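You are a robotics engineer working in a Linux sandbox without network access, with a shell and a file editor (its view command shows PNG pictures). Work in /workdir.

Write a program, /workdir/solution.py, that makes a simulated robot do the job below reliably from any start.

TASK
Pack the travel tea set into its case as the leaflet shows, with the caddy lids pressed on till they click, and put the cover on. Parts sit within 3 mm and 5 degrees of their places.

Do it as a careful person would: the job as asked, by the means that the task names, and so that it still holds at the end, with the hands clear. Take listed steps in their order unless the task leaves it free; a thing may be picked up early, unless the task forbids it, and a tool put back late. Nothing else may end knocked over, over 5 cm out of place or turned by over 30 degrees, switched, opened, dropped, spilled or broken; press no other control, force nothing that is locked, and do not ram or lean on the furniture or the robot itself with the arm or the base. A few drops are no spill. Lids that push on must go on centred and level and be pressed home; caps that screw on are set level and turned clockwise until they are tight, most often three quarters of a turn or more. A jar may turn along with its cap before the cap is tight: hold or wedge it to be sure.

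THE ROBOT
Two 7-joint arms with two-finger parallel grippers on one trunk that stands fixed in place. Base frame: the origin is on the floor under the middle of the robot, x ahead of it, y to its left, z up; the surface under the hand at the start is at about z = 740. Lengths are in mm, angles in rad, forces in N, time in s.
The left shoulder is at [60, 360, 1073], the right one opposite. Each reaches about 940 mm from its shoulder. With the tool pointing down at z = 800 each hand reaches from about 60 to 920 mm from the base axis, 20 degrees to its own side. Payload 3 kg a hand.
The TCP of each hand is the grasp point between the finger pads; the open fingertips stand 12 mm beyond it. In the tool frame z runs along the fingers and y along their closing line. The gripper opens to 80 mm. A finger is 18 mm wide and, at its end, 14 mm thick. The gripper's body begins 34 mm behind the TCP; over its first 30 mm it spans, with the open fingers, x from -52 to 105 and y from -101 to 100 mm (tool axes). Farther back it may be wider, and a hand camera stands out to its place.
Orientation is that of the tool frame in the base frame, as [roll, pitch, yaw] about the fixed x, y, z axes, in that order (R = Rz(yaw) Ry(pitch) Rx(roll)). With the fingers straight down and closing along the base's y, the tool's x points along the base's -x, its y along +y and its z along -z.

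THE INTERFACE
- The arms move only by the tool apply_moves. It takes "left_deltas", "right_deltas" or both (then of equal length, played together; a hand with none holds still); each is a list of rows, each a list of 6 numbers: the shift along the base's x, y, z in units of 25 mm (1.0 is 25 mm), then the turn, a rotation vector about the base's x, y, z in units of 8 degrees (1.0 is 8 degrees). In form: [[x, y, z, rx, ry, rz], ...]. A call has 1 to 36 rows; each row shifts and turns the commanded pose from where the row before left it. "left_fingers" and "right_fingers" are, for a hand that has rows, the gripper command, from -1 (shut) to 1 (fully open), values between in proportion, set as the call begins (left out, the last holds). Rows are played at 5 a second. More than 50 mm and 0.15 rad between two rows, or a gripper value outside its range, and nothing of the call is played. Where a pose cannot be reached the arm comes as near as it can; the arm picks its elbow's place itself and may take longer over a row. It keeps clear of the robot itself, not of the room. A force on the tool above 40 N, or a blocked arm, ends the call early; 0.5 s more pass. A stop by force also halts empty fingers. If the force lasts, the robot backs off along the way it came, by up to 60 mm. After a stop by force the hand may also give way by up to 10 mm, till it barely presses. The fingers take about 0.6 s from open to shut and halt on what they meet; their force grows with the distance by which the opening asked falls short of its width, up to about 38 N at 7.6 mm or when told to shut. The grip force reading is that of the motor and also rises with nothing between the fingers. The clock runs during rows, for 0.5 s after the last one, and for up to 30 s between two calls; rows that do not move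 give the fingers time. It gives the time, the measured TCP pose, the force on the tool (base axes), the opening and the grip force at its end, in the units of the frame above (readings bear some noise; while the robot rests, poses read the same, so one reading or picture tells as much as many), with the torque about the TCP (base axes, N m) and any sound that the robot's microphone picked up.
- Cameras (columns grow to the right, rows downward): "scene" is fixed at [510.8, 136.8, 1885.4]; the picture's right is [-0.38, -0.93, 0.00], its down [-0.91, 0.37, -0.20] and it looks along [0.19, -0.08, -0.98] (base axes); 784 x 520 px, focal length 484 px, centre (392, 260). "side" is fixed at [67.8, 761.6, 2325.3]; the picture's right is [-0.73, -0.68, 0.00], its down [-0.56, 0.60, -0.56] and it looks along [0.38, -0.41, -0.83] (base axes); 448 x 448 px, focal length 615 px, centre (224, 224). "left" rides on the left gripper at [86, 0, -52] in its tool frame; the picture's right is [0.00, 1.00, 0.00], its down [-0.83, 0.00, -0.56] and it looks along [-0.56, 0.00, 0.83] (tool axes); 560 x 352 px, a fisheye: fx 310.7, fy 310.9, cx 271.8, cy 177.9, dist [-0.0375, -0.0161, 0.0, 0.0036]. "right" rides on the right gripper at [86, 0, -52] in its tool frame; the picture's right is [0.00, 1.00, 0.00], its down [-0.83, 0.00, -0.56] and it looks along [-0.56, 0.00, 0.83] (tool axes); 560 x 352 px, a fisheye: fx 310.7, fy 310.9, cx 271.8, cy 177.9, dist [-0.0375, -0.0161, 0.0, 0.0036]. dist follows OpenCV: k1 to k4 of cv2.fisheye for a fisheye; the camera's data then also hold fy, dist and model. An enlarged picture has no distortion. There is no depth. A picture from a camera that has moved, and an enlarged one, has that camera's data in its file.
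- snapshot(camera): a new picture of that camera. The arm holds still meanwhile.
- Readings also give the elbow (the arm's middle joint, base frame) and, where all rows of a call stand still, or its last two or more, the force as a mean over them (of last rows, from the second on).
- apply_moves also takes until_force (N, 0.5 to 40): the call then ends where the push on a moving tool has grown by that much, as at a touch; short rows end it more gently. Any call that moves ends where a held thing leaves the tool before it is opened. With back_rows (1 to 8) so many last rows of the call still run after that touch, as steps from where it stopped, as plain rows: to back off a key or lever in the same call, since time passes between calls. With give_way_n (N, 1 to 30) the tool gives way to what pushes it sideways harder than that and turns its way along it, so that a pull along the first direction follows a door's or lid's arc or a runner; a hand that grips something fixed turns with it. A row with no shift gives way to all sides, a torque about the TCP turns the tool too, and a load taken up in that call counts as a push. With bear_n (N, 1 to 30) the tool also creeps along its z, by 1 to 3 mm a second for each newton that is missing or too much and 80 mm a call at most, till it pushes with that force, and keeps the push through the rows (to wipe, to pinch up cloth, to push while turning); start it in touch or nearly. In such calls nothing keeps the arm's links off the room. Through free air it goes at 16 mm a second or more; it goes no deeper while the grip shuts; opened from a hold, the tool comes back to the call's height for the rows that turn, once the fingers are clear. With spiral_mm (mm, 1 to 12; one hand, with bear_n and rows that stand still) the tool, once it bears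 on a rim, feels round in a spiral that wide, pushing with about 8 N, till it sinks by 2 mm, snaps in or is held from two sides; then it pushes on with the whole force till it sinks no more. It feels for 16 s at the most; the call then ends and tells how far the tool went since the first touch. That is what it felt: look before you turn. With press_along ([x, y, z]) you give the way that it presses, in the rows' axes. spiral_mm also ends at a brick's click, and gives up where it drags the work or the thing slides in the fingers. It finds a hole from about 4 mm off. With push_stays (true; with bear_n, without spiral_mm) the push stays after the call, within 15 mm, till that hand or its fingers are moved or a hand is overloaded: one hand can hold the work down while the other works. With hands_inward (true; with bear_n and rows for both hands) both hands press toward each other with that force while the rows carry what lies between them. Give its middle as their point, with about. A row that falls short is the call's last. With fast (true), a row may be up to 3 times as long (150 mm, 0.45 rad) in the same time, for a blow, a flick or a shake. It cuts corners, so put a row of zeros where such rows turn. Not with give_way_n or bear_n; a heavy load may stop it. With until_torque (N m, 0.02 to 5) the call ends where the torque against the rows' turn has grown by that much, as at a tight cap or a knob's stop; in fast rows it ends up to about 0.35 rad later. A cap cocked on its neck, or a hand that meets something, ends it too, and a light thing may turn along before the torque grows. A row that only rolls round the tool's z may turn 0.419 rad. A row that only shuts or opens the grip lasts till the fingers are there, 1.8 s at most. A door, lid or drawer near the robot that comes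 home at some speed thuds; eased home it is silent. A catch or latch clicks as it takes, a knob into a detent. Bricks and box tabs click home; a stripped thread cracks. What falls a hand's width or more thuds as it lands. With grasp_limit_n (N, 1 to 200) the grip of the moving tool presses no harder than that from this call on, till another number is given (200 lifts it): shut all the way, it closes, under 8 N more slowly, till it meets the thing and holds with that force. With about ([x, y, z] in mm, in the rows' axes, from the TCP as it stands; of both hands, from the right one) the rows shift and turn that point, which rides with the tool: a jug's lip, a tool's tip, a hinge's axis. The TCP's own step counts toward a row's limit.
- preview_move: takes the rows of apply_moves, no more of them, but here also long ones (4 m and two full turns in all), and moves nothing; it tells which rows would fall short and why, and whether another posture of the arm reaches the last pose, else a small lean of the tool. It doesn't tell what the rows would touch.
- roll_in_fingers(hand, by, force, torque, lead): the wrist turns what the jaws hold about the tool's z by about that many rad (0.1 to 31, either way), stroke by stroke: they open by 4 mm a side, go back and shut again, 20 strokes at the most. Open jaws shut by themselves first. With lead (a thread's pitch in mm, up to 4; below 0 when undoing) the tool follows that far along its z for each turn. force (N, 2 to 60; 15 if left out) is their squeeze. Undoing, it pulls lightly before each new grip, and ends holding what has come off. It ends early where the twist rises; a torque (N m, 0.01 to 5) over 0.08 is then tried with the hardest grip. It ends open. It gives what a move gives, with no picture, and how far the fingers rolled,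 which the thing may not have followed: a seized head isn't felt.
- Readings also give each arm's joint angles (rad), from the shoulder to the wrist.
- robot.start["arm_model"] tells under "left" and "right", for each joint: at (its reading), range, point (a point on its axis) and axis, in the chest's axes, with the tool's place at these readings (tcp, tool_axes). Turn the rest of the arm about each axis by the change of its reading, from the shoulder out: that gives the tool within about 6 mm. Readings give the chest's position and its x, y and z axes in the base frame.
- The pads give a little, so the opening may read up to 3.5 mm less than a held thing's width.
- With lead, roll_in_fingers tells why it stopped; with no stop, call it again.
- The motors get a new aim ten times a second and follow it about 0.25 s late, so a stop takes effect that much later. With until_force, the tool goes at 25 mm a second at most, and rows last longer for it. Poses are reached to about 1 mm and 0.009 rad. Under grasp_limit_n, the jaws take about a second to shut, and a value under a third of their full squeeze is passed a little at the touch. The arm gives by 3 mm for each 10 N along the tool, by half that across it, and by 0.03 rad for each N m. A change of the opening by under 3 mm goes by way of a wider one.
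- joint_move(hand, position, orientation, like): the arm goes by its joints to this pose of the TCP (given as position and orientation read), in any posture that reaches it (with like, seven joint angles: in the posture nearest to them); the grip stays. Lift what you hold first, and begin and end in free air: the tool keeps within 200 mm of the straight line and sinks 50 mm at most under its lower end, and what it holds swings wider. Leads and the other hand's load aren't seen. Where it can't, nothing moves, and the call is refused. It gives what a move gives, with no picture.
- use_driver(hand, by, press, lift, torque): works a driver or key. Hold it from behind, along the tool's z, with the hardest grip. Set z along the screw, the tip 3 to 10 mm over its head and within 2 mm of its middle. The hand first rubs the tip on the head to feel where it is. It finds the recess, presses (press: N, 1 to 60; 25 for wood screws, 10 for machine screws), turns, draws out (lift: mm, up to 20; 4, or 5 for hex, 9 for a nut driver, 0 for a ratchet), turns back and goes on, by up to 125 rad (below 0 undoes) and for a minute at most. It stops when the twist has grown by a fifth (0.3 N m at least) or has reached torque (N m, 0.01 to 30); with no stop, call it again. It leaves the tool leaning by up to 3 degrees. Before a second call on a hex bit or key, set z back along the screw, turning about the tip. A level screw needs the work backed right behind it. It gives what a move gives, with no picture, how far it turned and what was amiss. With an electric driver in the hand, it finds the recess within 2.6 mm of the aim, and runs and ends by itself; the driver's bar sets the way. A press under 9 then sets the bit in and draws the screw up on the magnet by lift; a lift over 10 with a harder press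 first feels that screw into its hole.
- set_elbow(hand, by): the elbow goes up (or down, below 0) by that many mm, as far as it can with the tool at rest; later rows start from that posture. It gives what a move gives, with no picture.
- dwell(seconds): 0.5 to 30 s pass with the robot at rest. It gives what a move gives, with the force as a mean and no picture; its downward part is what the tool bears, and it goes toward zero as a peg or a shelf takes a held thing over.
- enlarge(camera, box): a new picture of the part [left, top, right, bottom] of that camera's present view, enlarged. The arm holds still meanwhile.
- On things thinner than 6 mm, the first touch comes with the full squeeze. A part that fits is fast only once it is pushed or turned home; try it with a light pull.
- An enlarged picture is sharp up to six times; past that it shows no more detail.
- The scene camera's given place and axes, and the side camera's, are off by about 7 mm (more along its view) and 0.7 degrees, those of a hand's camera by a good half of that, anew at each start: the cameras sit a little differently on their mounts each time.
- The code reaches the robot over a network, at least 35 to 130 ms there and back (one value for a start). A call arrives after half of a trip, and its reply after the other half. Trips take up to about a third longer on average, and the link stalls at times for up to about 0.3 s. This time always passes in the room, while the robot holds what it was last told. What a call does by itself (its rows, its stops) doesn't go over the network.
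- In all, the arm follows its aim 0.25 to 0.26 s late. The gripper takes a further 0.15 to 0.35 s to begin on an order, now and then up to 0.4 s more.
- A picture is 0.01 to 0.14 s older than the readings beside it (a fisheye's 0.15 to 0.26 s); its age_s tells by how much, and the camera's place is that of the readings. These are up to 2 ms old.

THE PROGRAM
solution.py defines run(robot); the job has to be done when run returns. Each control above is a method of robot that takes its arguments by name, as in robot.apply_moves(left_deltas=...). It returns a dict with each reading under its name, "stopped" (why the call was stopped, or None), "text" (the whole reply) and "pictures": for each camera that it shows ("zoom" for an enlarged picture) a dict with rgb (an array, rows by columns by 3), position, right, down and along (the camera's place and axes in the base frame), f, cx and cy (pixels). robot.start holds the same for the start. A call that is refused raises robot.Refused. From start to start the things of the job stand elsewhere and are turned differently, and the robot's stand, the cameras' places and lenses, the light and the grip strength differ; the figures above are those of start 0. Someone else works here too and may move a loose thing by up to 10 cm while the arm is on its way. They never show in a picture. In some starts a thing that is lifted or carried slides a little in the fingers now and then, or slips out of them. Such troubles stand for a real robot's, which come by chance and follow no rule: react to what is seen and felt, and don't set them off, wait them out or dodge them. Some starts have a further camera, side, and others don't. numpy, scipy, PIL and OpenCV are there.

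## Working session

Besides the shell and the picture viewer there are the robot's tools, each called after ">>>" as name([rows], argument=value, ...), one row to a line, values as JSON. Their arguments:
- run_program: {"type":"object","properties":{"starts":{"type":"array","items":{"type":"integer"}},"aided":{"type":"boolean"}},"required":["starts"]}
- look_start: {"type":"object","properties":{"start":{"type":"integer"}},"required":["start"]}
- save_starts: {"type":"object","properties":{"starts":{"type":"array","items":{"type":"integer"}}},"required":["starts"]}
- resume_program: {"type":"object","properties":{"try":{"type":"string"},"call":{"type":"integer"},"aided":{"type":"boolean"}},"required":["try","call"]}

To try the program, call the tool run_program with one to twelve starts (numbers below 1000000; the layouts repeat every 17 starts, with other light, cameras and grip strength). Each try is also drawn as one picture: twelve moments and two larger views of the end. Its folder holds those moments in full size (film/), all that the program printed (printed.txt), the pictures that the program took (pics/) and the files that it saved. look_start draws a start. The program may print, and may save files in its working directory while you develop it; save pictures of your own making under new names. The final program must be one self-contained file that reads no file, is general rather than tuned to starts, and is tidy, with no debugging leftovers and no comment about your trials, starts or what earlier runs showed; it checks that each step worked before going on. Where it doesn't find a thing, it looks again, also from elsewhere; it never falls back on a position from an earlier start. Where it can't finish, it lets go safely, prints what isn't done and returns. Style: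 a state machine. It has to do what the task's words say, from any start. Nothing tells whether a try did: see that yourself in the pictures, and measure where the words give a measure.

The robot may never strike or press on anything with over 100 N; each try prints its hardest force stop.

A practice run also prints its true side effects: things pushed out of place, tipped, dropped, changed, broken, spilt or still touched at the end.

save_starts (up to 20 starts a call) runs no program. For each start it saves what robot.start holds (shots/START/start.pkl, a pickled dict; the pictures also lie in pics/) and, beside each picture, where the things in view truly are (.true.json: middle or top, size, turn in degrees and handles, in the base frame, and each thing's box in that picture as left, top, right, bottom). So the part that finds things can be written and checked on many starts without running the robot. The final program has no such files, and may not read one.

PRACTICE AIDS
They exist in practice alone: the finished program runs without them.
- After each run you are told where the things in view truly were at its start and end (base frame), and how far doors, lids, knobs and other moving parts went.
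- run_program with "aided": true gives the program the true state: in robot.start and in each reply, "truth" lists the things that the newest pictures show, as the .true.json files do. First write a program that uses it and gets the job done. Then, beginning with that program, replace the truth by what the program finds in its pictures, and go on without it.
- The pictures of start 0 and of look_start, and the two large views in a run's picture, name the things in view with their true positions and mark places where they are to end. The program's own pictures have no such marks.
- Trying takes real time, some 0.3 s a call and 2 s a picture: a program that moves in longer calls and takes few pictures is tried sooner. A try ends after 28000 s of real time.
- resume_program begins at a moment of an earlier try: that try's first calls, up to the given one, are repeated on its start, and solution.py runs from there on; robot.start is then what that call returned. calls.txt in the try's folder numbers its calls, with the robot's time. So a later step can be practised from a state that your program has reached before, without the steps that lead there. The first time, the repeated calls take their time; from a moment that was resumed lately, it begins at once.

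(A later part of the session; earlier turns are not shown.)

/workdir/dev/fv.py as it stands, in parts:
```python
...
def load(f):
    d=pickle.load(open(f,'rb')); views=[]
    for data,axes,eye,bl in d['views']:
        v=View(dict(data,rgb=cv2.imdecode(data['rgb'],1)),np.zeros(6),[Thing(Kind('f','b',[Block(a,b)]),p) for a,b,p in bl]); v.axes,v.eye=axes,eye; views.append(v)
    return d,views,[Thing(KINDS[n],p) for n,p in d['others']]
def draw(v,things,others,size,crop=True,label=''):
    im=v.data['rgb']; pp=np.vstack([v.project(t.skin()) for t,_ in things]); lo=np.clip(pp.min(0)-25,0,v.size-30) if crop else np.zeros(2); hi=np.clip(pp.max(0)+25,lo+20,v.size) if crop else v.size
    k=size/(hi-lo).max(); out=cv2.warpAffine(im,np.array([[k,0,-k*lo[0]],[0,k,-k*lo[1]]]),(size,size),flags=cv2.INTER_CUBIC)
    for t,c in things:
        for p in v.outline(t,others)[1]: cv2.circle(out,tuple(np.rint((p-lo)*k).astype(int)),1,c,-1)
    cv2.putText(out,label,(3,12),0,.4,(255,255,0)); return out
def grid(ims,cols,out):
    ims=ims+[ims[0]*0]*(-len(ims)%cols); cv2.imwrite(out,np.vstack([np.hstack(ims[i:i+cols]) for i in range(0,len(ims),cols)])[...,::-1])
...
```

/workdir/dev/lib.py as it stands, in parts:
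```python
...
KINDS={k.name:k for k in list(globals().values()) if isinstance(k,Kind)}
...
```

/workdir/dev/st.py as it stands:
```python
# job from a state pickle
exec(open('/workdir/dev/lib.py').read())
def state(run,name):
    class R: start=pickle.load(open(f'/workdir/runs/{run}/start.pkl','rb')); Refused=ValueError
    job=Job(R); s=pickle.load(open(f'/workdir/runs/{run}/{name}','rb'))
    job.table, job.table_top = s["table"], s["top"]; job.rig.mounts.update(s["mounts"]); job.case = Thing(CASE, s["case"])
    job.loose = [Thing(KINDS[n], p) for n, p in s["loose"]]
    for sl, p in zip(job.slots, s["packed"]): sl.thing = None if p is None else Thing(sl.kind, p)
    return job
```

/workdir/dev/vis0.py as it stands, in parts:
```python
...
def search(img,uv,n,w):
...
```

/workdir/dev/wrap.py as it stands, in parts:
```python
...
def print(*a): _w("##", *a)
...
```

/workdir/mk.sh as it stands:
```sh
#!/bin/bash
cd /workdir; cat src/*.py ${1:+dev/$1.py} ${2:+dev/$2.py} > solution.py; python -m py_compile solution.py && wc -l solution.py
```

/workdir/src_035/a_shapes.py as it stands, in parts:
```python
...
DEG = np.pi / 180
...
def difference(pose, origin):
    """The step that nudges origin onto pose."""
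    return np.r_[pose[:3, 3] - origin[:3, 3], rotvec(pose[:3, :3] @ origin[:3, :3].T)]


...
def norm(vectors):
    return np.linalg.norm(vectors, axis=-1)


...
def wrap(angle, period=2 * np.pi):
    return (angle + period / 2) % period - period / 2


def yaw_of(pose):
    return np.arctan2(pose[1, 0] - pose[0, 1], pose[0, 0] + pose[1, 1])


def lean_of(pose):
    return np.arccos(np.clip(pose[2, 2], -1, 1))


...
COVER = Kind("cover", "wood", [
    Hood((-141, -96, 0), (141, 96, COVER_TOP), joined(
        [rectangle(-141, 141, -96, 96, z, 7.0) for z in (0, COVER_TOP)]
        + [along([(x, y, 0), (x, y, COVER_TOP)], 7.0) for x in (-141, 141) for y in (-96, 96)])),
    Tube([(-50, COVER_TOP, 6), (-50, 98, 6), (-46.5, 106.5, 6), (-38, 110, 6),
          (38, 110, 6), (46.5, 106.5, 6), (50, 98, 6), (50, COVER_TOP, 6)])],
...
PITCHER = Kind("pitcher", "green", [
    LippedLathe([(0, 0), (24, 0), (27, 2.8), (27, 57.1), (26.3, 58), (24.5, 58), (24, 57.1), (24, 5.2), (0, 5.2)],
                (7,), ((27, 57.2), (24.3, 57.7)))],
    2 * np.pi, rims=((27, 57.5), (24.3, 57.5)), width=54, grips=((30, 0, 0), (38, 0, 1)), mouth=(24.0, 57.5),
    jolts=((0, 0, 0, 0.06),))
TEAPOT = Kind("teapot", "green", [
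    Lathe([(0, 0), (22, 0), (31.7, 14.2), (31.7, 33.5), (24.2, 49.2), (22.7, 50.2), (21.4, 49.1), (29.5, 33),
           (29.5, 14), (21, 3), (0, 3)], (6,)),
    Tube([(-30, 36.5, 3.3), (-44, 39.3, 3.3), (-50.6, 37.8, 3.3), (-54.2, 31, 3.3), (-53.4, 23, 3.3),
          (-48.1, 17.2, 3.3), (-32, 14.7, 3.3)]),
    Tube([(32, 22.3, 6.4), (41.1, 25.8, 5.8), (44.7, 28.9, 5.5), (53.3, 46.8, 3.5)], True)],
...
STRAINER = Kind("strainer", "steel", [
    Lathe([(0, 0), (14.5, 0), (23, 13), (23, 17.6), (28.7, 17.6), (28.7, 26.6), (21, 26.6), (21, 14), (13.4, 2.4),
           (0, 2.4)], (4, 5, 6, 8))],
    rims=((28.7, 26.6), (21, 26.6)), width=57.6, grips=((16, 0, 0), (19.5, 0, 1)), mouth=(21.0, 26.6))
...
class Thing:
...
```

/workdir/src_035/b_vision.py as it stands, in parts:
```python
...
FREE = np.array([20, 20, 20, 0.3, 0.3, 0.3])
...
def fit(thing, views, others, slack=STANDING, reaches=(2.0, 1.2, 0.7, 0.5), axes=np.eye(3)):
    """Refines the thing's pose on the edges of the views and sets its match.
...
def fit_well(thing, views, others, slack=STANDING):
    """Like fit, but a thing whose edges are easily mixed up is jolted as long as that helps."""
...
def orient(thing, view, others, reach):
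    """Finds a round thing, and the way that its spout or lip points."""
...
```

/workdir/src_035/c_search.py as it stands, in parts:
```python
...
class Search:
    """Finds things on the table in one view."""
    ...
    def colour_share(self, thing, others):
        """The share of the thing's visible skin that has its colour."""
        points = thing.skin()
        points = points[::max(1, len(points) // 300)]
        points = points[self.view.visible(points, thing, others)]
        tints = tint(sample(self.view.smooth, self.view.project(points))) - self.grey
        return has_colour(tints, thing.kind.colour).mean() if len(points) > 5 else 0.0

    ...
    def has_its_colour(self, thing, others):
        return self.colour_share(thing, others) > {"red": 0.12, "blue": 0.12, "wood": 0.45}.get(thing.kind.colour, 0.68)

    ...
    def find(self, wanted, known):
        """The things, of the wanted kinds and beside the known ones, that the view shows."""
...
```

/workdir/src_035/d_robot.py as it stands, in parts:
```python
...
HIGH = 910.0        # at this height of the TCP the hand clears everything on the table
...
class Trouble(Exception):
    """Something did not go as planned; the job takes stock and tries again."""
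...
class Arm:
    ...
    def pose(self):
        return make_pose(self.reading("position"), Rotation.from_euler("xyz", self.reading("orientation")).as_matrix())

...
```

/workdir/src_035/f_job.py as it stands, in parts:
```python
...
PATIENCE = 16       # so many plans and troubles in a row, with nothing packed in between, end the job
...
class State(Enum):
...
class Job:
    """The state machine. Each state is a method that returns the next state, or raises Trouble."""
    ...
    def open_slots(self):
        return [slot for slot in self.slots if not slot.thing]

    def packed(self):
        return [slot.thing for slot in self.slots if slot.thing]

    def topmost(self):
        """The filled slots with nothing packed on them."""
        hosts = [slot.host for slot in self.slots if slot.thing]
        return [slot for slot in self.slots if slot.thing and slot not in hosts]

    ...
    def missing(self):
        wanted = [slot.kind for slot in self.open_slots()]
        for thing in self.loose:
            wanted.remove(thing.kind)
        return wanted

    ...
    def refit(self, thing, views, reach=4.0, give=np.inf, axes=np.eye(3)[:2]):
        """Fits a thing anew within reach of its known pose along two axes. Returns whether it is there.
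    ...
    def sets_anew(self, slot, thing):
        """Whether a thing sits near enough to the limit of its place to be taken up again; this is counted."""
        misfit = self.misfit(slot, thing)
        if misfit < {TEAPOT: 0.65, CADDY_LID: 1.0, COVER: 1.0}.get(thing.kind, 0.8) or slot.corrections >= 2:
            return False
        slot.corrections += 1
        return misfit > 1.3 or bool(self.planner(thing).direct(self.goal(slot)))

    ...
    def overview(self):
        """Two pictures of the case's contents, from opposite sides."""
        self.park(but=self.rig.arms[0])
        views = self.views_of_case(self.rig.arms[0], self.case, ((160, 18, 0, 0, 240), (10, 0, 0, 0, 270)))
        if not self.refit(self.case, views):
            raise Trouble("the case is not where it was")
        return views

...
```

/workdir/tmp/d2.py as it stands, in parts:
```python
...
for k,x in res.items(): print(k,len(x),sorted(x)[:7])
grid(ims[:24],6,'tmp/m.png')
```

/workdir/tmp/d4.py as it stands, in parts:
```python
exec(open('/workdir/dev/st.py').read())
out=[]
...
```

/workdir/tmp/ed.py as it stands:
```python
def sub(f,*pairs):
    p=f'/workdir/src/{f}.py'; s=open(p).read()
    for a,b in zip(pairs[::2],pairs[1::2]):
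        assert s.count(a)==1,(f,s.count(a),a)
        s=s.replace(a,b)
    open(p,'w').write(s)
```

```bash
cd /workdir && grep -n -E "^##|FOUND|plan " runs/035_start188/log.txt | cut -c1-260 | head -70; ls runs/035_start188 | grep -E "inspect|pitcher|strainer" | tr '\n' ' '
```

```text
31:  plan right pitcher at[ 820.8 -372.   740.3] to[ 790.8 -103.5  758.3] lean0>0 cost0.4 LIFT grasp[ 0.  0. 42.] open68.0 cpu0.3
46:## carry: dropped on purpose
59:  FOUND e072_pitcher site[ 819.5 -329.8  769.3] -> [ 819.9 -329.8  769.5] lean0 m0.81 cpu11
62:  plan right pitcher at[ 819.9 -329.8  740.3] to[ 790.8 -103.5  758.3] lean0>0 cost0.4 LIFT grasp[ 0.  0. 42.] open68.0 cpu0.3
77:## carry: dropped on purpose
90:  FOUND e100_pitcher site[ 768.3 -319.4  780.3] -> [ 776.4 -334.1  767.4] lean90 m0.82 cpu10
93:  plan right pitcher at[ 790.6 -308.8  767.2] to[ 790.6 -343.8  767.2] lean90>90 cost-6.1 PUSH grasp[ -9.3 -32.1 -19.7] open0.0 cpu1.4
116:  FOUND e127_pitcher site[ 769.3 -341.8  780.3] -> [ 775.4 -357.3  766.4] lean90 m0.85 cpu10
119:  plan right pitcher at[ 784.  -329.6  766.3] to[ 785.  -348.7  749.7] lean90>23 cost6.4 LIFT grasp[-1.4  2.4 58.4] open67.84900504778372 cpu0.3
148:  FOUND e157_pitcher site[ 787.6 -340.8  769.3] -> [ 787.8 -340.9  769.1] lean0 m0.81 cpu11
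151:  plan right pitcher at[ 787.8 -340.9  740.3] to[ 790.8 -103.5  758.3] lean0>0 cost1.2 LIFT grasp[ 0.  0. 42.] open68.0 cpu0.3
166:## carry: dropped on purpose
179:  FOUND e185_red_caddy site[ 718.  -267.8  769.8] -> [ 718.1 -268.1  769.6] lean0 m0.77 cpu7
183:  FOUND e191_cup site[ 781.7 -271.6  756.3] -> None cpu6
190:  FOUND e200_teapot_lid site[758.2 153.6 753.1] -> None cpu6
197:  FOUND e209_pitcher site[ 804.9 -256.2  780.3] -> [ 782.6 -260.8  774.3] lean13 m0.75 cpu13
201:  FOUND e215_teapot_lid site[ 826.9 -251.1  780.3] -> [ 830.  -266.2  753.3] lean1 m0.72 cpu6
208:  FOUND e224_cup site[684.8  28.5 788.3] -> None cpu8
214:  plan right red caddy at[ 718.1 -268.1  740.3] to[660.  115.  740.3] lean0>0 cost0.8 LIFT grasp[-0.3 -0.3 43.1] open58.0 cpu2.6
236:  plan right pitcher at[ 789.  -261.6  746. ] to[ 754.  -261.6  746. ] lean13>13 cost-24.9 PUSH grasp[-2.6 40.9 28.7] open0.0 cpu1.7
257:  FOUND e267_pitcher site[ 751.6 -261.4  769.3] -> [ 751.9 -261.5  769.4] lean0 m0.81 cpu14
260:  plan right pitcher at[ 751.9 -261.5  740.3] to[ 790.8 -103.5  758.3] lean0>0 cost0.3 LIFT grasp[ 0.  0. 42.] open68.0 cpu0.3
284:## pitcher [-0.1  0.9  0. ] 0.0 -0.1 m0.78 
286:  plan right teapot at[ 918.4 -213.7  740.3] to[790.9  -3.7 758.3] lean0>0 cost5.6 LIFT grasp[-1.  -1.3 37.4] open78.0 cpu0.2
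302:## carry: dropped on purpose
315:  FOUND e311_teapot site[ 876.7 -147.6  765.4] -> [ 876.6 -147.7  765.2] lean0 m0.78 cpu23
318:  plan right teapot at[ 876.6 -147.7  740.3] to[ 885.  -235.   740.3] lean0>0 cost7.6 HOOK grasp[-0.2 -1.3 56.8] open0.0 cpu0.8
334:  plan right teapot at[ 887.3 -234.4  740.3] to[790.8  -3.5 758.3] lean0>0 cost1.5 LIFT grasp[ 0.6 -0.8 36.9] open78.0 cpu0.2
358:## teapot [-0.1  0.2  0. ] 0.0 0.2 m0.81 
360:  plan right strainer at[ 883.8 -477.6  740.3] to[ 791.4 -104.1  798.3] lean0>0 cost2.3 LIFT grasp[-1.  -0.3 33.9] open71.6 cpu0.2
374:## carry: dropped on purpose
379:## held f033_carry_strainer m0.30 [2.7 2.8 0. ] [-0.  0. -0.]
380:## carry: the strainer is not in the fingers as it was
385:## held f034_carry_strainer m0.31 [ 4.2  4.2 -0.4] [ 0. -0. -0.]
386:## carry: the strainer is not in the fingers as it was
403:  FOUND e369_strainer site[ 873.8 -460.2  753.6] -> [ 874.8 -467.5  760.3] lean54 m0.64 cpu8
406:  plan right strainer at[ 877.7 -477.9  752.5] to[ 884.8 -460.   740.6] lean54>1 cost4.0 LIFT grasp[-1.3 -0.2 29.3] open71.3650334708961 cpu0.3
429:  plan right strainer at[ 885.7 -460.   740.6] to[ 791.1 -103.5  798.3] lean1>0 cost2.3 LIFT grasp[-1.  -0.3 33.9] open71.6 cpu0.2
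455:## strainer [0.5 0.9 0. ] 0.0 112.5 m0.87 
457:  plan right infuser at[ 902.5 -363.4  740.3] to[791.1  -3.7 773.8] lean0>0 cost2.4 LIFT grasp[-1.  -0.1 51.4] open62.2 cpu0.1
471:## carry: dropped on purpose
484:  FOUND e427_infuser site[ 892. -324.  762.] -> [ 892.5 -324.3  761. ] lean1 m0.60 cpu8
487:  plan right infuser at[ 892.5 -324.3  740.3] to[790.7  -3.5 773.8] lean0>0 cost2.2 LIFT grasp[ 0.8 -0.6 51.4] open62.2 cpu0.2
519:## infuser [-0.9  0.9  0. ] 0.0 -7.4 m0.86 
521:  plan right teapot lid at[ 829.8 -266.   740.3] to[791.3  -3.4 811.3] lean0>0 cost0.7 LIFT grasp[-0.4 -0.1 29.6] open28.0 cpu0.2
535:## carry: dropped on purpose
548:  FOUND e476_teapot_lid site[ 809.7 -164.   780.3] -> [ 815.5 -161.3  788.7] lean0 m0.85 cpu6
551:  plan right teapot lid at[ 815.5 -161.3  775.9] to[791.1  -3.  811.3] lean0>0 cost1.0 LIFT grasp[ 0.6  0.4 30.3] open28.0 cpu0.1
578:## teapot lid [0.7 0.3 0. ] 0.0 -52.5 m0.88 
582:## Not done: scoop, lower cup 1, lower cup 2, lower cup 3, upper cup 1, upper cup 2, upper cup 3, blue caddy, red caddy, lid of the blue caddy, lid of the red caddy, cover
e072_pitcher.pkl e100_pitcher.pkl e127_pitcher.pkl e157_pitcher.pkl e209_pitcher.pkl e267_pitcher.pkl e369_strainer.pkl f002_approach_pitcher.pkl f004_approach_pitcher.pkl f006_approach_pitcher.pkl f008_approach_pitcher.pkl f009_carry_pitcher.pkl f011_approach_pitcher.pkl f016_approach_pitcher.pkl f018_approach_pitcher.pkl f019_carry_pitcher.pkl f022_verify_pitcher.pkl f032_approach_strainer.pkl f033_carry_strainer.pkl f034_carry_strainer.pkl f036_approach_strainer.pkl f037_carry_strainer.pkl f038_verify_strainer.pkl f039_approach_strainer.pkl f040_carry_strainer.pkl f042_carry_pitcher.pkl f044_verify_strainer.pkl 
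```

```bash
cd /workdir && cat > tmp/d5.py <<'E'
exec(open('/workdir/dev/st.py').read())
fs=sorted(glob.glob('runs/03[13]*/f*_inspect_strainer.pkl')+glob.glob('runs/029*/f*_inspect_strainer.pkl'))
ims=[]
for f in fs:
    d,views,others=load(f)
    others.append(Thing(STRAINER,d['after']))
    line=f[5:17]
    for k in (PITCHER,TEAPOT):
        t=next(o for o in others if o.kind is k); rest=[o for o in others if o is not t]
        r=[]
        for v in views:
            u=Thing(k,t.pose); orient(u,v,rest,3); r.append(round(wrap(yaw_of(u.pose)-yaw_of(t.pose))/DEG,1))
        u=Thing(k,t.pose); fit_well(u,views,rest)
        line+=f' | {k.name} orient{r} fit m{u.match:.2f} n{u.edges_seen} {difference(u.pose,t.pose)[:2]} {wrap(yaw_of(u.pose)-yaw_of(t.pose))/DEG:.1f}'.replace('np.float64','')
        if len(ims)<12: ims+=[draw(v,[(u,(255,0,0))],rest,300) for v in views]
    print(line)
for f in ('f042_carry_pitcher','f044_verify_strainer'):
    d,views,others=load(f'runs/035_start188/{f}.pkl'); others.append(Thing(KINDS[d['kind']],d['after']))
    t=next(o for o in others if o.kind is PITCHER); ims.append(draw(views[0],[(t,(255,0,0))],[o for o in others if o is not t],300,label=f))
grid(ims,4,'tmp/m.png')
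E
time python tmp/d5.py
```

```text
029_start121 | pitcher orient[(0.0), (-104.7)] fit m0.81 n28 [ 1.28 -0.44] -6.4 | teapot orient[(-0.2), (-0.3)] fit m0.83 n253 [0.11 0.23] -0.2
029_start121 | pitcher orient[(0.0), (132.3)] fit m0.74 n27 [ 1.87 -0.82] -3.4 | teapot orient[(-0.2), (-0.2)] fit m0.82 n249 [0.05 0.28] -0.2
029_start122 | pitcher orient[(0.0), (72.0)] fit m0.91 n35 [ 0.85 -0.16] 6.9 | teapot orient[(-0.1), (-0.1)] fit m0.84 n262 [-0.12  0.23] -0.1
029_start123 | pitcher orient[(0.0), (-25.7)] fit m0.82 n31 [-0.68 -0.32] 7.7 | teapot orient[(-0.7), (-0.5)] fit m0.87 n256 [ 0.15 -0.55] -0.6
029_start124 | pitcher orient[(0.0), (-94.3)] fit m0.80 n35 [ 1.11 -0.87] 0.4 | teapot orient[(-0.1), (0.1)] fit m0.87 n251 [-0.32 -0.13] -0.0
029_start125 | pitcher orient[(0.0), (176.9)] fit m0.89 n28 [ 2.   -0.92] -10.7 | teapot orient[(0.0), (0.1)] fit m0.86 n260 [0.03 0.42] -0.0
029_start127 | pitcher orient[(0.0), (-33.0)] fit m0.88 n29 [-0.05  0.47] 8.5 | teapot orient[(0.2), (0.3)] fit m0.87 n248 [-0.02  0.1 ] 0.3
029_start128 | pitcher orient[(0.0), (-121.9)] fit m0.97 n27 [ 1.63 -0.4 ] 4.4 | teapot orient[(-0.2), (0.0)] fit m0.90 n231 [0.23 0.26] -0.2
029_start129 | pitcher orient[(0.0), (-129.9)] fit m0.87 n35 [ 3.04 -1.44] 3.3 | teapot orient[(-0.0), (-0.0)] fit m0.90 n253 [0.38 0.23] -0.1
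029_start130 | pitcher orient[(0.0), (176.3)] fit m0.94 n33 [0.77 0.27] -3.3 | teapot orient[(-0.1), (-0.2)] fit m0.82 n261 [-0.01  0.35] -0.3
029_start131 | pitcher orient[(0.0), (-100.6)] fit m0.89 n32 [ 1.34 -0.31] 1.6 | teapot orient[(0.0), (-0.1)] fit m0.90 n256 [-0.07  0.32] -0.1
029_start132 | pitcher orient[(0.0), (-126.2)] fit m0.86 n28 [0.78 0.08] -0.8 | teapot orient[(0.2), (0.3)] fit m0.86 n238 [0.04 0.11] 0.4
031_start145 | pitcher orient[(0.0), (-33.0)] fit m0.86 n32 [ 1.16 -0.72] 0.0 | teapot orient[(0.3), (0.3)] fit m0.83 n253 [ 0.04 -0.2 ] 0.1
031_start146 | pitcher orient[(0.0), (172.4)] fit m0.75 n42 [ 3.16 -1.85] -5.8 | teapot orient[(0.2), (0.5)] fit m0.88 n258 [0.58 0.37] 0.3
031_start147 | pitcher orient[(0.0), (135.3)] fit m0.71 n30 [ 2.09 -1.05] 0.0 | teapot orient[(-0.3), (-0.3)] fit m0.86 n262 [0.21 0.12] -0.3
031_start148 | pitcher orient[(0.0), (-90.7)] fit m0.81 n38 [ 1.64 -0.22] -4.6 | teapot orient[(-0.2), (-0.3)] fit m0.87 n241 [-0.31  0.54] -0.1
031_start149 | pitcher orient[(0.0), (-33.2)] fit m0.80 n33 [1.95 0.15] 8.9 | teapot orient[(0.2), (0.2)] fit m0.89 n244 [0.08 0.36] 0.0
031_start150 | pitcher orient[(0.0), (-29.7)] fit m0.81 n32 [ 1.13 -0.07] 7.4 | teapot orient[(0.0), (0.2)] fit m0.84 n249 [1.37 0.57] 0.0
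031_start151 | pitcher orient[(0.0), (-85.6)] fit m0.91 n28 [ 1.17 -1.04] 0.0 | teapot orient[(-0.6), (-0.9)] fit m0.90 n248 [0.15 0.72] -0.7
031_start152 | pitcher orient[(0.0), (99.0)] fit m0.77 n39 [ 1.75 -2.03] 8.0 | teapot orient[(-0.1), (-0.0)] fit m0.90 n251 [-0.5  -0.01] -0.1
031_start153 | pitcher orient[(0.0), (78.0)] fit m0.86 n34 [ 1.33 -1.19] 9.9 | teapot orient[(1.1), (1.4)] fit m0.78 n258 [-0.77 -0.26] 1.2
031_start154 | pitcher orient[(0.0), (-132.3)] fit m0.90 n29 [ 1.3  -1.06] 0.0 | teapot orient[(0.7), (0.8)] fit m0.86 n261 [ 0.84 -0.02] 0.6
031_start155 | pitcher orient[(0.0), (-92.7)] fit m0.89 n34 [-0.21 -0.07] 1.3 | teapot orient[(-0.2), (-0.1)] fit m0.87 n253 [ 0.21 -0.1 ] -0.1
031_start156 | pitcher orient[(0.0), (-94.2)] fit m0.78 n35 [ 2.47 -2.44] 8.6 | teapot orient[(-0.0), (-0.3)] fit m0.84 n257 [ 0.36 -0.17] -0.2
031_start156 | pitcher orient[(0.0), (-91.4)] fit m0.77 n36 [ 2.68 -2.55] 8.7 | teapot orient[(0.0), (-0.3)] fit m0.86 n261 [ 0.35 -0.11] -0.2
real	3m3.819s
user	3m2.370s
sys	0m0.148s
```

View /workdir/tmp/m.png

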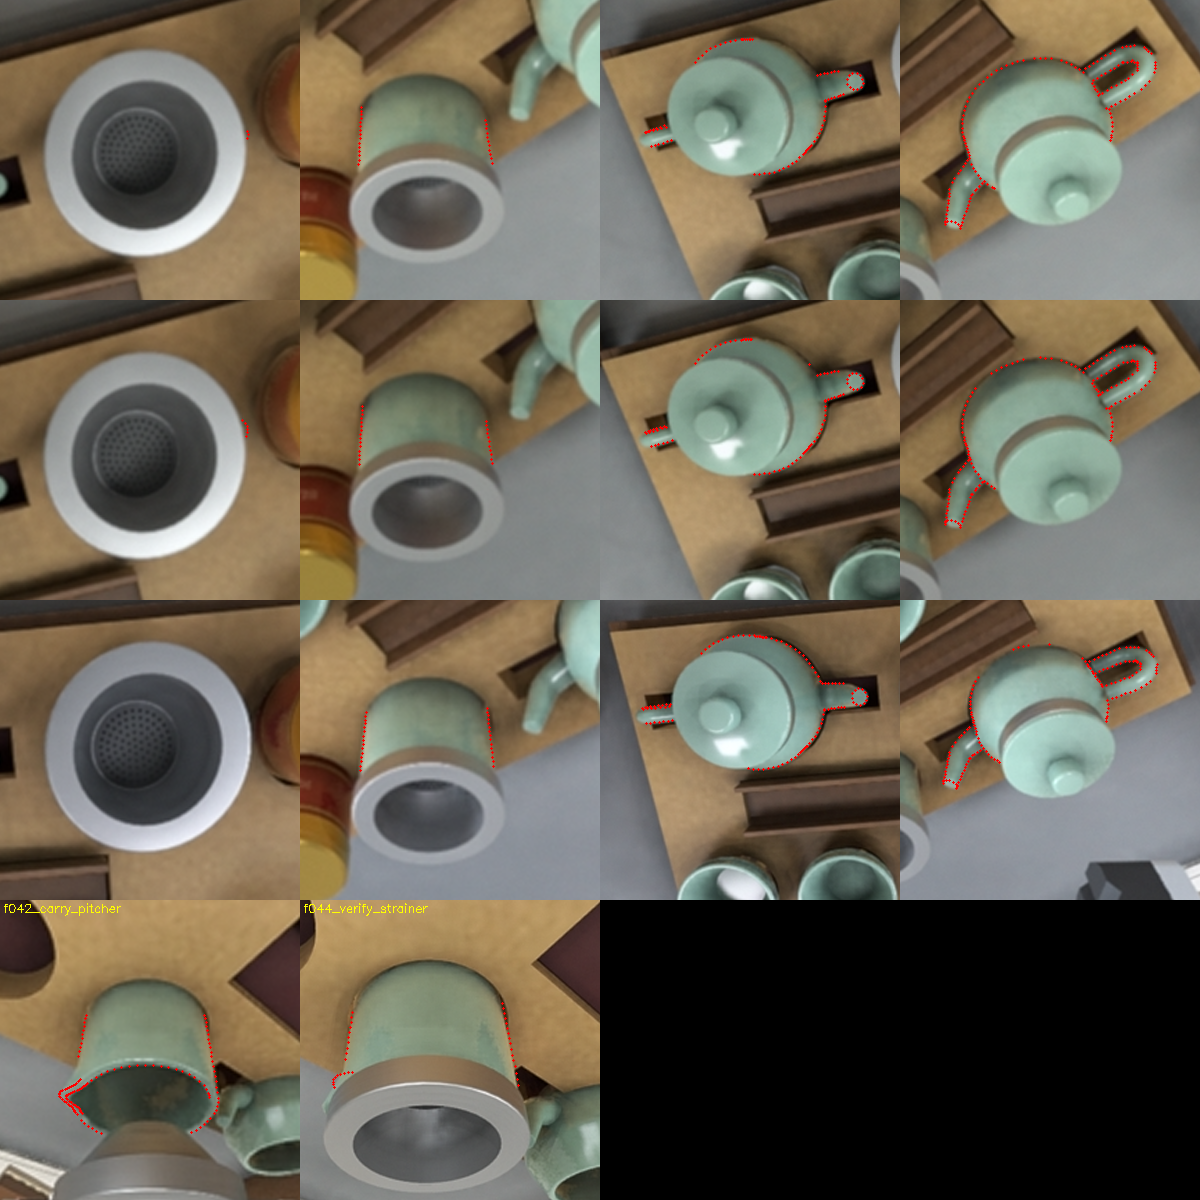

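```bash
cd /workdir/tmp && cat > e50.py <<'E'
from ed import sub
sub("c_search",
'''{"red": 0.12, "blue": 0.12, "wood": 0.45}.get(thing.kind.colour, 0.68)
''','''{"red": 0.12, "blue": 0.12, "steel": 0.7}.get(thing.kind.colour, 0.45)

    def still_shows(self, thing, others):
        trial = Thing(thing.kind, thing.pose)
        return fit(trial, [self.view], others) > 0.6 and self.has_its_colour(trial, others)
''',
'''    """Whether the thing touches the table or another thing, without sinking in."""
    skin = thing.skin()
    return abs(''','''    """Whether the thing touches the table or another thing, without sinking in or being one of them."""
    skin = thing.skin()
    if any(other.kind.body is thing.kind and norm(other.middle - thing.middle) < 5 for other in others):
        return False
    return abs(''',
'''    return thing if fit_well(thing, views, known, FREE) > 0.42 else None
''','''    fit_well(thing, views, known, FREE)
    coloured = np.mean([Search(view, table).has_its_colour(thing, known) for view in views])
    return thing if thing.match > 0.42 and coloured >= 0.5 else None
''')
sub("f_job",
'''        self.patience, self.clicked, self.inspected = PATIENCE, False, False
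''','''        self.patience, self.clicked, self.inspected = PATIENCE, False, True
''',
'''        self.loose = self.search.find(self.missing(), self.others())
        if self.first_image is None:''','''        self.loose = [thing for thing in untouched if self.search.still_shows(thing, self.others())]
        self.loose += self.search.find(self.missing(), self.others())
        if self.first_image is None:''',
'''        self.newcomers = [thing for thing in self.loose
                          if all(norm(thing.position - old.position) > 4 for old in untouched)]
''','''        self.newcomers = [thing for thing in self.loose
                          if all(norm(thing.position - old.position) > 4 for old in untouched if old.kind is thing.kind)]
''',
'''        if waiting[0].kind is COVER and not self.inspected:
            if not pairs:
                return State.INSPECT
            due = []
''','''        if not self.inspected and not pairs:
            return State.INSPECT
        if not self.inspected and waiting[0].kind is COVER:
            due = []
''',
'''            slot.thing, self.patience = thing, PATIENCE
''','''            slot.thing, self.patience = thing, PATIENCE
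            self.inspected &= self.open_slots() != self.slots[-1:]
''',
'''        """Looks over the contents before the cover hides them; what has left its place is packed again."""
        views, self.inspected = self.overview(), True
        for slot in self.topmost():
            there = self.refit(slot.thing, views, 3.0, 2.0)
            if not there or self.sets_anew(slot, slot.thing):
                self.loose += [slot.thing] if there else []
                slot.thing, self.inspected = None, False
        if self.missing():
            raise Trouble("not in the case: " + ", ".join(kind.name for kind in self.missing()))
''','''        """Looks over the contents after a fall and before the cover hides them; what is off is packed again."""
        views, self.inspected, gone = self.overview(), True, []
        for slot in self.topmost():
            if slot.kind is PITCHER:
                orient(slot.thing, views[0], self.others(slot.thing), 3)
            there = self.refit(slot.thing, views, 3.0, 2.0)
            if not there or self.sets_anew(slot, slot.thing):
                (self.loose if there else gone).append(slot.thing)
                slot.thing, self.inspected = None, False
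        if gone:
            raise Trouble("no longer in the case: " + ", ".join(thing.kind.name for thing in gone))
''',
'''        self.held = None
        for arm in self.rig.arms:
            if arm.pose[2, 3] < HIGH - 20:''','''        if self.held and self.held.kind is not COVER and self.packed():
            self.inspected = False
        self.held = None
        for arm in self.rig.arms:
            if arm.pose[2, 3] < HIGH - 20:''')
E
python e50.py; cd ..; awk 'length>120{print FILENAME": "FNR}' src/*.py; cat > tmp/d6.py <<'E'
exec(open('/workdir/dev/st.py').read())
for f in sorted(glob.glob('runs/0[23]*/e[0-9]*.pkl')):
    d,views,others=load(f)
    if d['pose'] is None: continue
    t=Thing(KINDS[d['kind']],d['pose'])
    ok=[Search(v,d['table']).has_its_colour(t,others) for v in views]
    if np.mean(ok)<0.7: print(f,[round(float(Search(v,d['table']).colour_share(t,others)),2) for v in views],t.middle,round(lean_of(t.pose)/DEG))
E
python tmp/d6.py; cat dev/drv12.py
```

```text
src/f_job.py: 542
runs/024_start23/e223_infuser.pkl [0.84, 0.41, 0.52, 0.41] [ 813.02 -154.29  797.35] 0
runs/024_start28/e193_strainer.pkl [0.4, 0.49, 0.48, 0.59] [ 809.36 -162.32  791.08] 82
runs/035_start185/e250_caddy_lid.pkl [0.33, 0.35, 0.0, 0.61] [848.91 -32.73 819.92] 48
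runs/035_start185/e277_caddy_lid.pkl [0.37, 0.38, 0.0, 0.52] [848.91 -32.67 820.07] 48
runs/035_start185/e304_caddy_lid.pkl [0.33, 0.4, 0.0, 0.53] [848.94 -32.69 819.9 ] 48
runs/035_start185/e352_caddy_lid.pkl [0.35, 0.36, 0.0, 0.5] [848.79 -32.66 820.11] 47
runs/035_start185/e385_caddy_lid.pkl [0.0, 0.0, 0.0, 0.0] [ 731.36 -163.58  771.38] 8


# dev driver: cups, or the far row, with things dropped on purpose
exec(open("/workdir/dev/drop.py").read())
_DROP.update(p=0.9, again=0.15, kinds=[CUP, STRAINER, INFUSER, TEAPOT_LID, PITCHER, TEAPOT]); _D["cap"] = 40
def _ticket():
    for i in range(1000):
        try: os.mkdir(f"/workdir/tmp/tickets/{i}"); return i
        except FileExistsError: pass
        except OSError: return _random.randrange(12)
_init = Job.__init__
def _ini(self, robot):
    _init(self, robot)
    pick = _ticket() % 3 > 0; _w("VARIANT", pick)
    for s in self.slots: s.step -= 20 * (s.step in [(3, 4), (7, 8, 9)][pick])
    order = sorted(self.slots, key=lambda s: s.step)
    Job.open_slots = lambda self: [s for s in order if not s.thing]
    Job.case_plan = Job.early_plan = lambda self: None
    _ch = Job.choose
    Job.choose = lambda self: State.FINISH if self.open_slots()[0].step > 0 else _ch(self)
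Job.__init__ = _ini
```

```bash
cd /workdir/tmp && cat > e51.py <<'E'
from ed import sub
sub("c_search",
'''    fit_well(thing, views, known, FREE)
    coloured = np.mean([Search(view, table).has_its_colour(thing, known) for view in views])
    return thing if thing.match > 0.42 and coloured >= 0.5 else None
''','''    fit_well(thing, views, known, FREE)
    coloured = np.mean([Search(view, table).has_its_colour(thing, known) for view in views])
    return thing if thing.match > 0.42 and (coloured >= 0.5 or kind.colour == "steel") else None
''')
sub("f_job",
'''        self.newcomers = [thing for thing in self.loose
                          if all(norm(thing.position - old.position) > 4 for old in untouched if old.kind is thing.kind)]
''','''        self.newcomers = [new for new in self.loose
                          if all(norm(new.position - old.position) > 4 for old in untouched if old.kind is new.kind)]
''')
E
python e51.py; cd ..; awk 'length>120{print FILENAME": "FNR}' src/*.py; cat dev/drop.py dev/drv8.py; cat src/d_robot.py
```

```text
# dev only: lets things fall on purpose, to practise the recovery
import random as _random
_DROP = dict(p=0.6, again=0.0, seen=set(), last=None, kinds=None)
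_move = Arm.move
_travel = Job.travel
def _tv(self, arm, target, opening=None):
    held = self.held if self.plan and arm is self.arm else None
    key = self.slot.name if self.slot else held and held.kind.name
    if held and not held.toppled and _D["state"] == "carry" and (not _DROP["kinds"] or held.kind in _DROP["kinds"]) and _random.random() < (_DROP["again"] if key in _DROP["seen"] else _DROP["p"]):
        _DROP["seen"].add(key)
        def mv(a, *stops, opening=None, stride=32.0, rest=2):
            poses = a.route(stops, stride); rows = [difference(q, p) / ROW_UNITS for p, q in zip(poses, poses[1:])] + [np.zeros(6)] * 4
            k = _random.randint(min(3, len(rows) - 4), len(rows) - 4); a.apply(rows[:min(k, 36)]); k > 36 and a.apply(rows[36:k]); a.apply(rows[k:k + 4], a.width + 9); a.apply(np.zeros((3, 6)), 0.0)
            _DROP["last"] = held; _w("  DROPPED", held.kind.name, k, len(rows))
            raise Trouble("dropped on purpose")
        Arm.move = mv
        try: _travel(self, arm, target, opening)
        finally: Arm.move = _move
    if held: _DROP["seen"].add(key)
    _travel(self, arm, target, opening)
Job.travel = _tv


# dev driver: parts of the job in another order, with things dropped on purpose
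exec(open("/workdir/dev/drop.py").read())
_DROP.update(p=0.85, again=0.45); _D["cap"] = 40
def _ticket():
    for i in range(1000):
        try: os.mkdir(f"/workdir/tmp/tickets/{i}"); return i
        except FileExistsError: pass
        except OSError: return _random.randrange(12)
_init = Job.__init__
def _ini(self, robot):
    _init(self, robot)
    pick = [3, 1, 3, 1, 2, 3, 1, 0, 3, 1, 2, 3][_ticket() % 12]; _w("VARIANT", pick)
    first = [(3, 4), (5, 6), (7, 8, 9), (10,)][pick]
    for s in self.slots: s.step -= 20 * (s.step in first)
    order = sorted(self.slots, key=lambda s: s.step); cover = self.slots[-1]
    Job.open_slots = lambda self: [s for s in order if not s.thing]
    if pick == 3:
        _DROP.update(p=1.0, again=0.8); Job.inspect = lambda self: (setattr(self, "inspected", True), State.CHOOSE)[1]
        _miss = Job.missing; Job.case_plan = Job.early_plan = lambda self: None
        _fca = Job.find_case_again
        def fca(self, search):
            Job.missing = lambda self: [COVER]
            try: _fca(self, search)
            finally: Job.missing = _miss
        Job.find_case_again = fca
        _ch = Job.choose; Job.choose = lambda self: State.FINISH if cover.thing else _ch(self)
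    Job.case_plan = Job.early_plan = lambda self: None
Job.__init__ = _ini


# ---------------------------------------------------------------- the robot

TOOL_DOWN = np.diag([-1.0, 1.0, -1.0])
CAMERA_PLACE = np.array([86.0, 0.0, -52.0])     # in the tool frame
CAMERA_AXIS = np.array([-0.5624, 0.0, 0.8269])
FULL_OPENING = 80.0
HIGH = 910.0        # at this height of the TCP the hand clears everything on the table
ROW_UNITS = np.repeat([25.0, 8 * DEG], 3)
ELBOW_UP = [0.0, 0.0, 0.0, 2.2, 0.0, 0.9, 0.0]      # joint angles


class Trouble(Exception):
    """Something did not go as planned; the job takes stock and tries again."""


def tool_axes(yaw, tilt=0.0, lean=0.0):
    """Fingers down, tilted about their closing line (above 0: the camera rises), then that line leaned and turned."""
    angles = np.stack(np.broadcast_arrays(yaw, lean, tilt), -1)
    return Rotation.from_euler("ZXY", angles.reshape(-1, 3)).as_matrix().reshape(*angles.shape, 3) @ TOOL_DOWN


class Arm:
    """One arm: its readings, its reach and its moves."""
    UPPER_ARM, FOREARM, FOREARM_BEND, WRIST_OFFSET, HAND_LENGTH = 326.6, 392.8, 0.2116, 88.0, 207.0

    def __init__(self, rig, name):
        self.rig, self.name, self.side = rig, name, 1 if name == "left" else -1
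        self.shoulder = np.add(rig.start["chest position"], rig.start["arm_model"][name]["point"][0])
        self.home = make_pose(self.shoulder + (350, self.side * 70, -40), TOOL_DOWN)
        self.ready = make_pose(self.shoulder + (640, 0, -70), TOOL_DOWN)

    def reading(self, what):
        return self.rig.readings[f"{self.name}_{what}"]

    @property
    def pose(self):
        return make_pose(self.reading("position"), Rotation.from_euler("xyz", self.reading("orientation")).as_matrix())

    @property
    def width(self):
        return self.reading("width")

    @property
    def twisted(self):
        """Whether the elbow has strayed far from over the line from shoulder to wrist."""
        return abs(self.reading("joint angles")[2]) > 1.3

    def is_near(self, pose, slack):
        return norm(difference(pose, self.pose) / np.repeat([slack, slack / 75], 3)) < 1

    def bearing(self, position):
        return np.arctan2(position[..., 1] - self.shoulder[1], position[..., 0] - self.shoulder[0])

    def wrist(self, poses):
        """For tool poses, with the elbow up: the wrist's middle, and the direction from there to the tool's axis."""
        flange = poses[..., :3, 3] - self.HAND_LENGTH * poses[..., :3, 2]
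        outward = unit(np.cross(poses[..., :3, 2], np.cross(UP, flange - self.shoulder)))
        return flange - self.WRIST_OFFSET * outward, outward

    def posture(self, poses):
        """For tool poses, with the elbow up: the reach to spare, the sine of the wrist's bend and the hand's turn.

        The turn is that of the last joint: 0 with the camera toward the shoulder.
        """
        wrist, outward = self.wrist(poses)
        line = wrist - self.shoulder
        span = norm(line)
        cosine = (span ** 2 + self.FOREARM ** 2 - self.UPPER_ARM ** 2) / (2 * span * self.FOREARM)
        slope = np.arcsin(line[..., 2] / span) - np.arccos(np.clip(cosine, -1, 1)) - self.FOREARM_BEND
        forearm = unit(line * (1, 1, 0)) * np.cos(slope)[..., None] + UP * np.sin(slope)[..., None]
        turn = np.arctan2(-self.side * (outward * poses[..., :3, 1]).sum(-1), -(outward * poses[..., :3, 0]).sum(-1))
        spare = self.UPPER_ARM + self.FOREARM - span
        return spare, (forearm * outward).sum(-1), wrap(turn + np.pi / 4) - np.pi / 4

    def reaches(self, poses, spare=2.0):
        left, bend, turn = self.posture(poses)
        return (left > spare) & (left < 400) & (bend > -0.15) & (turn > -202 * DEG) & (turn < 105 * DEG)

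    def split(self, pose):
        """A pose as (x, y, z, yaw, tilt, lean), the yaw within the hand's range."""
        yaw, lean, tilt = Rotation.from_matrix(pose[:3, :3] @ TOOL_DOWN).as_euler("ZXY")
        middle = self.bearing(pose[:3, 3]) - self.side * np.pi / 4
        return np.r_[pose[:3, 3], wrap(yaw - middle) + middle, tilt, lean]

    def between(self, first, last, shares):
        a, b = self.split(first), self.split(last)
        return np.array([make_pose(x[:3], tool_axes(*x[3:])) for x in a + np.outer(shares, b - a)])

    def drawn_in(self, pose, radius):
        outward = (pose[:3, 3] - self.shoulder) * (1, 1, 0)
        return shifted(pose, -unit(outward) * max(norm(outward) - radius, 0))

    def way(self, first, last, wide_load=False):
        """The stops from first to last and the poses on the way.

        The hand is drawn in first if it cannot turn far out, or if its load would sweep the back of the table.
        """
        for radius in (2000, 780, 740, 700, 660, 620)[wide_load:]:
            stops = [first, self.drawn_in(first, radius), self.drawn_in(last, radius), last]
            poses = np.vstack([self.between(a, b, np.linspace(0, 1, 30)) for a, b in zip(stops, stops[1:])])
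            spare = self.posture(poses)[0]
            if spare.min() > min(spare[0], spare[-1], 10) - 1:
                break
        return stops, poses

    def route(self, stops, stride):
        """Poses, one a row, through the stops; the steps are shorter near each stop."""
        poses = [self.pose]
        for stop in stops:
            change = self.split(stop) - self.split(poses[-1])
            if len(poses) > 1 and not change.round(2).any():
                continue
            count = int(1.3 * max(norm(change[:3]) / stride, abs(change[3:]).sum() / 0.14)) + 1
            shares = np.arange(1, count + 1) / count
            poses += list(self.between(poses[-1], stop, shares - 0.28 * np.sin(2 * np.pi * shares) / (2 * np.pi)))
        return poses

    def apply(self, rows, opening=None, **options):
        if opening is not None:
            options[f"{self.name}_fingers"] = float(np.clip(2 * opening / FULL_OPENING - 1, -1, 1))
        return self.rig.call("apply_moves", **{f"{self.name}_deltas": np.round(rows, 5).tolist()}, **options)

    def play(self, stops, stride=46.0, rest=1, **options):
        """Goes through the stops. Returns why a touch stopped the arm early, or None."""
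        poses = self.route(stops, stride)
        poses += poses[-1:] * rest
        for first in range(0, len(poses) - 1, 36):
            leg = poses[first:first + 37]
            stopped = self.apply([difference(b, a) / ROW_UNITS for a, b in zip(leg, leg[1:])], **options)["stopped"]
            if stopped:
                return stopped
            if not self.is_near(leg[-1], 30):
                raise Trouble(f"the {self.name} arm fell short of where it was sent")
        return None

    def move(self, *stops, slack=6.0, **options):
        """Goes through the stops in free air."""
        for way in (stops, stops[-1:]):
            stopped = self.play(way, **options)
            if stopped:
                raise Trouble(f"the {self.name} arm {stopped}")
            if self.is_near(stops[-1], slack):
                return
        raise Trouble(f"the {self.name} arm did not get where it was sent")

    def swing(self, target, **options):
        """Goes to about the target, high over the table, with the fingers open."""
        self.leave_home()
        stops = self.way(shifted(self.pose, UP * max(HIGH - self.pose[2, 3], 0)), target)[0]
        self.move(*stops, slack=30.0, opening=FULL_OPENING, **options)

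    def by_joints(self, pose):
        """For the way between home and ready: the upper arm passes the vertical, where rows may flip the shoulder."""
        self.rig.call("joint_move", hand=self.name, position=pose[:3, 3].tolist(), like=ELBOW_UP,
                      orientation=Rotation.from_matrix(pose[:3, :3]).as_euler("xyz").tolist())

    def leave_home(self):
        if self.is_near(self.home, 30):
            self.by_joints(self.ready)

    def park(self):
        """Goes home, out of the scene camera's view of the table."""
        if not self.is_near(self.home, 30):
            self.swing(self.ready, rest=0)
            self.by_joints(self.home)

    def trim(self, target, point=np.zeros(3), tolerance=0.5, turn=0.9 * DEG, tries=4):
        """Brings a point of the tool's frame to where the target has it. A turn smaller than the given one is left."""
        for _ in range(tries):
            miss = carry(target, point) - carry(self.pose, point)
            if norm(difference(target, self.pose)[3:]) > turn:
                self.move(target)
            elif norm(miss * (1, 1, 0.6)) > tolerance:
                self.move(shifted(self.pose, miss))
            else:
                return

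    def grip(self, opening, rows=4, **options):
        self.apply(np.zeros((rows, 6)), opening, **options)

    def viewpoint(self, target, distance, axes):
        """The tool pose from which the camera looks at the target; far out, it looks more aslant than asked."""
        across = unit(np.cross(target - self.shoulder, UP))
        for slant in np.arange(0, 50, 4) * DEG:
            turned = rot(across * slant) @ axes
            level, sight = target - turned @ CAMERA_PLACE, turned @ CAMERA_AXIS
            pose = make_pose(level - max(distance, (level[2] - HIGH) / min(sight[2], -0.3)) * sight, turned)
            if self.reaches(pose, 15):
                return pose
        return None


def hand_part(block, tool):
    foot = np.r_[(block.low[:2] + block.high[:2]) / 2, block.low[2]]
    return Thing(Kind("hand", "black", [Block(block.low - foot, block.high - foot)]), tool @ make_pose(foot))


class Rig:
    """The robot's arms and cameras."""

    def __init__(self, robot):
        self.robot, self.start, self.readings = robot, robot.start, dict(robot.start)
        self.arms = [Arm(self, "left"), Arm(self, "right")]
        self.mounts = {camera: np.zeros(6) for camera in ("scene", "left", "right")}

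    def call(self, control, **arguments):
        reply = getattr(self.robot, control)(**arguments)
        self.readings.update({"heard": None, **reply})
        return reply

    def lens(self, camera):
        """The camera's whole view, from where it is now."""
        data = self.start["pictures"][camera]
        for arm in self.arms:
            if arm.name == camera:
                axes = Rotation.from_euler("xyz", self.start[f"{camera}_orientation"]).as_matrix()
                moved = arm.pose @ inverse(make_pose(self.start[f"{camera}_position"], axes))
                data = dict(data, position=carry(moved, data["position"]),
                            **{key: moved[:3, :3] @ data[key] for key in ("right", "down", "along")})
        return Lens(data, self.mounts[camera])

    def _enlarge(self, camera, low, high):
        return self.call("enlarge", camera=camera, box=np.r_[low, high].round(1).tolist())["pictures"]["zoom"]

    def look(self, camera, points):
        """An enlarged picture of the part of the camera's view that holds the points."""
        lens = self.lens(camera)
        pixels = np.clip(lens.project(points), 0, lens.size)
        low, high = pixels.min(0) - 4, pixels.max(0) + 4
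        half = np.maximum(high - low, 60) / 2
        middle = np.clip((low + high) / 2, np.minimum(half, lens.size / 2), np.maximum(lens.size - half, lens.size / 2))
        data = self._enlarge(camera, np.maximum(middle - half, 0), np.minimum(middle + half, lens.size))
        blockers = [hand_part(block, arm.pose) for arm in self.arms
                    for block in fingers(arm.width) + (HAND_BODY[:1] if arm.name == camera else HAND_BODY)]
        return View(data, self.mounts[camera], blockers)

    def panorama(self, corners, mm_per_pixel=0.8):
        """The scene camera's view of a flat region, put together from enlarged pictures."""
        lens = self.lens("scene")
        zoom = max(1.0, 1 / (mm_per_pixel * lens.pixels_per_mm(corners.mean(0))))
        outline = lens.project(corners).astype(np.float32)
        low, high = np.maximum(outline.min(0), 0), np.minimum(outline.max(0), lens.size)
        tile = lens.size / zoom
        counts = np.ceil((high - low) / (tile - 2)).astype(int)
        whole = dict(lens.data, f=lens.data["f"] * zoom, cx=(lens.data["cx"] - low[0]) * zoom,
                     cy=(lens.data["cy"] - low[1]) * zoom)
        whole["rgb"] = np.zeros((*np.ceil((high - low) * zoom).astype(int)[::-1], 3), np.uint8)
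        for index in np.ndindex(*counts):
            corner = np.minimum(low + (tile - 2) * index, lens.size - tile)
            square = (corner + tile * np.array([(0, 0), (1, 0), (1, 1), (0, 1)])).astype(np.float32)
            if cv2.intersectConvexConvex(square, cv2.convexHull(outline))[0] > 0:
                data = self._enlarge("scene", corner, corner + tile)
                scale = whole["f"] / data["f"]
                warp = np.array([[scale, 0, whole["cx"] - 0.5 - scale * (data["cx"] - 0.5)],
                                 [0, scale, whole["cy"] - 0.5 - scale * (data["cy"] - 0.5)]])
                cv2.warpAffine(data["rgb"], warp, whole["rgb"].shape[1::-1], whole["rgb"], cv2.INTER_LINEAR,
                               cv2.BORDER_TRANSPARENT)
        return View(whole, self.mounts["scene"])
```

```bash
cd /workdir && cat > dev/drv13.py <<'E'


# dev driver: the whole job, with extra inspections and surveys
import random as _random
_vf = Job.verify
def _v13(self):
    r = _vf(self)
    if self.slot and self.slot.thing and self.open_slots() and (_random.random() < 0.25 or self.slot.kind in (PITCHER, TEAPOT)):
        self.inspected = False
        if _random.random() < 0.4: return State.SURVEY
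    return r
Job.verify = _v13
E
./mk.sh wrap drv13
```

```text
2443 solution.py
```

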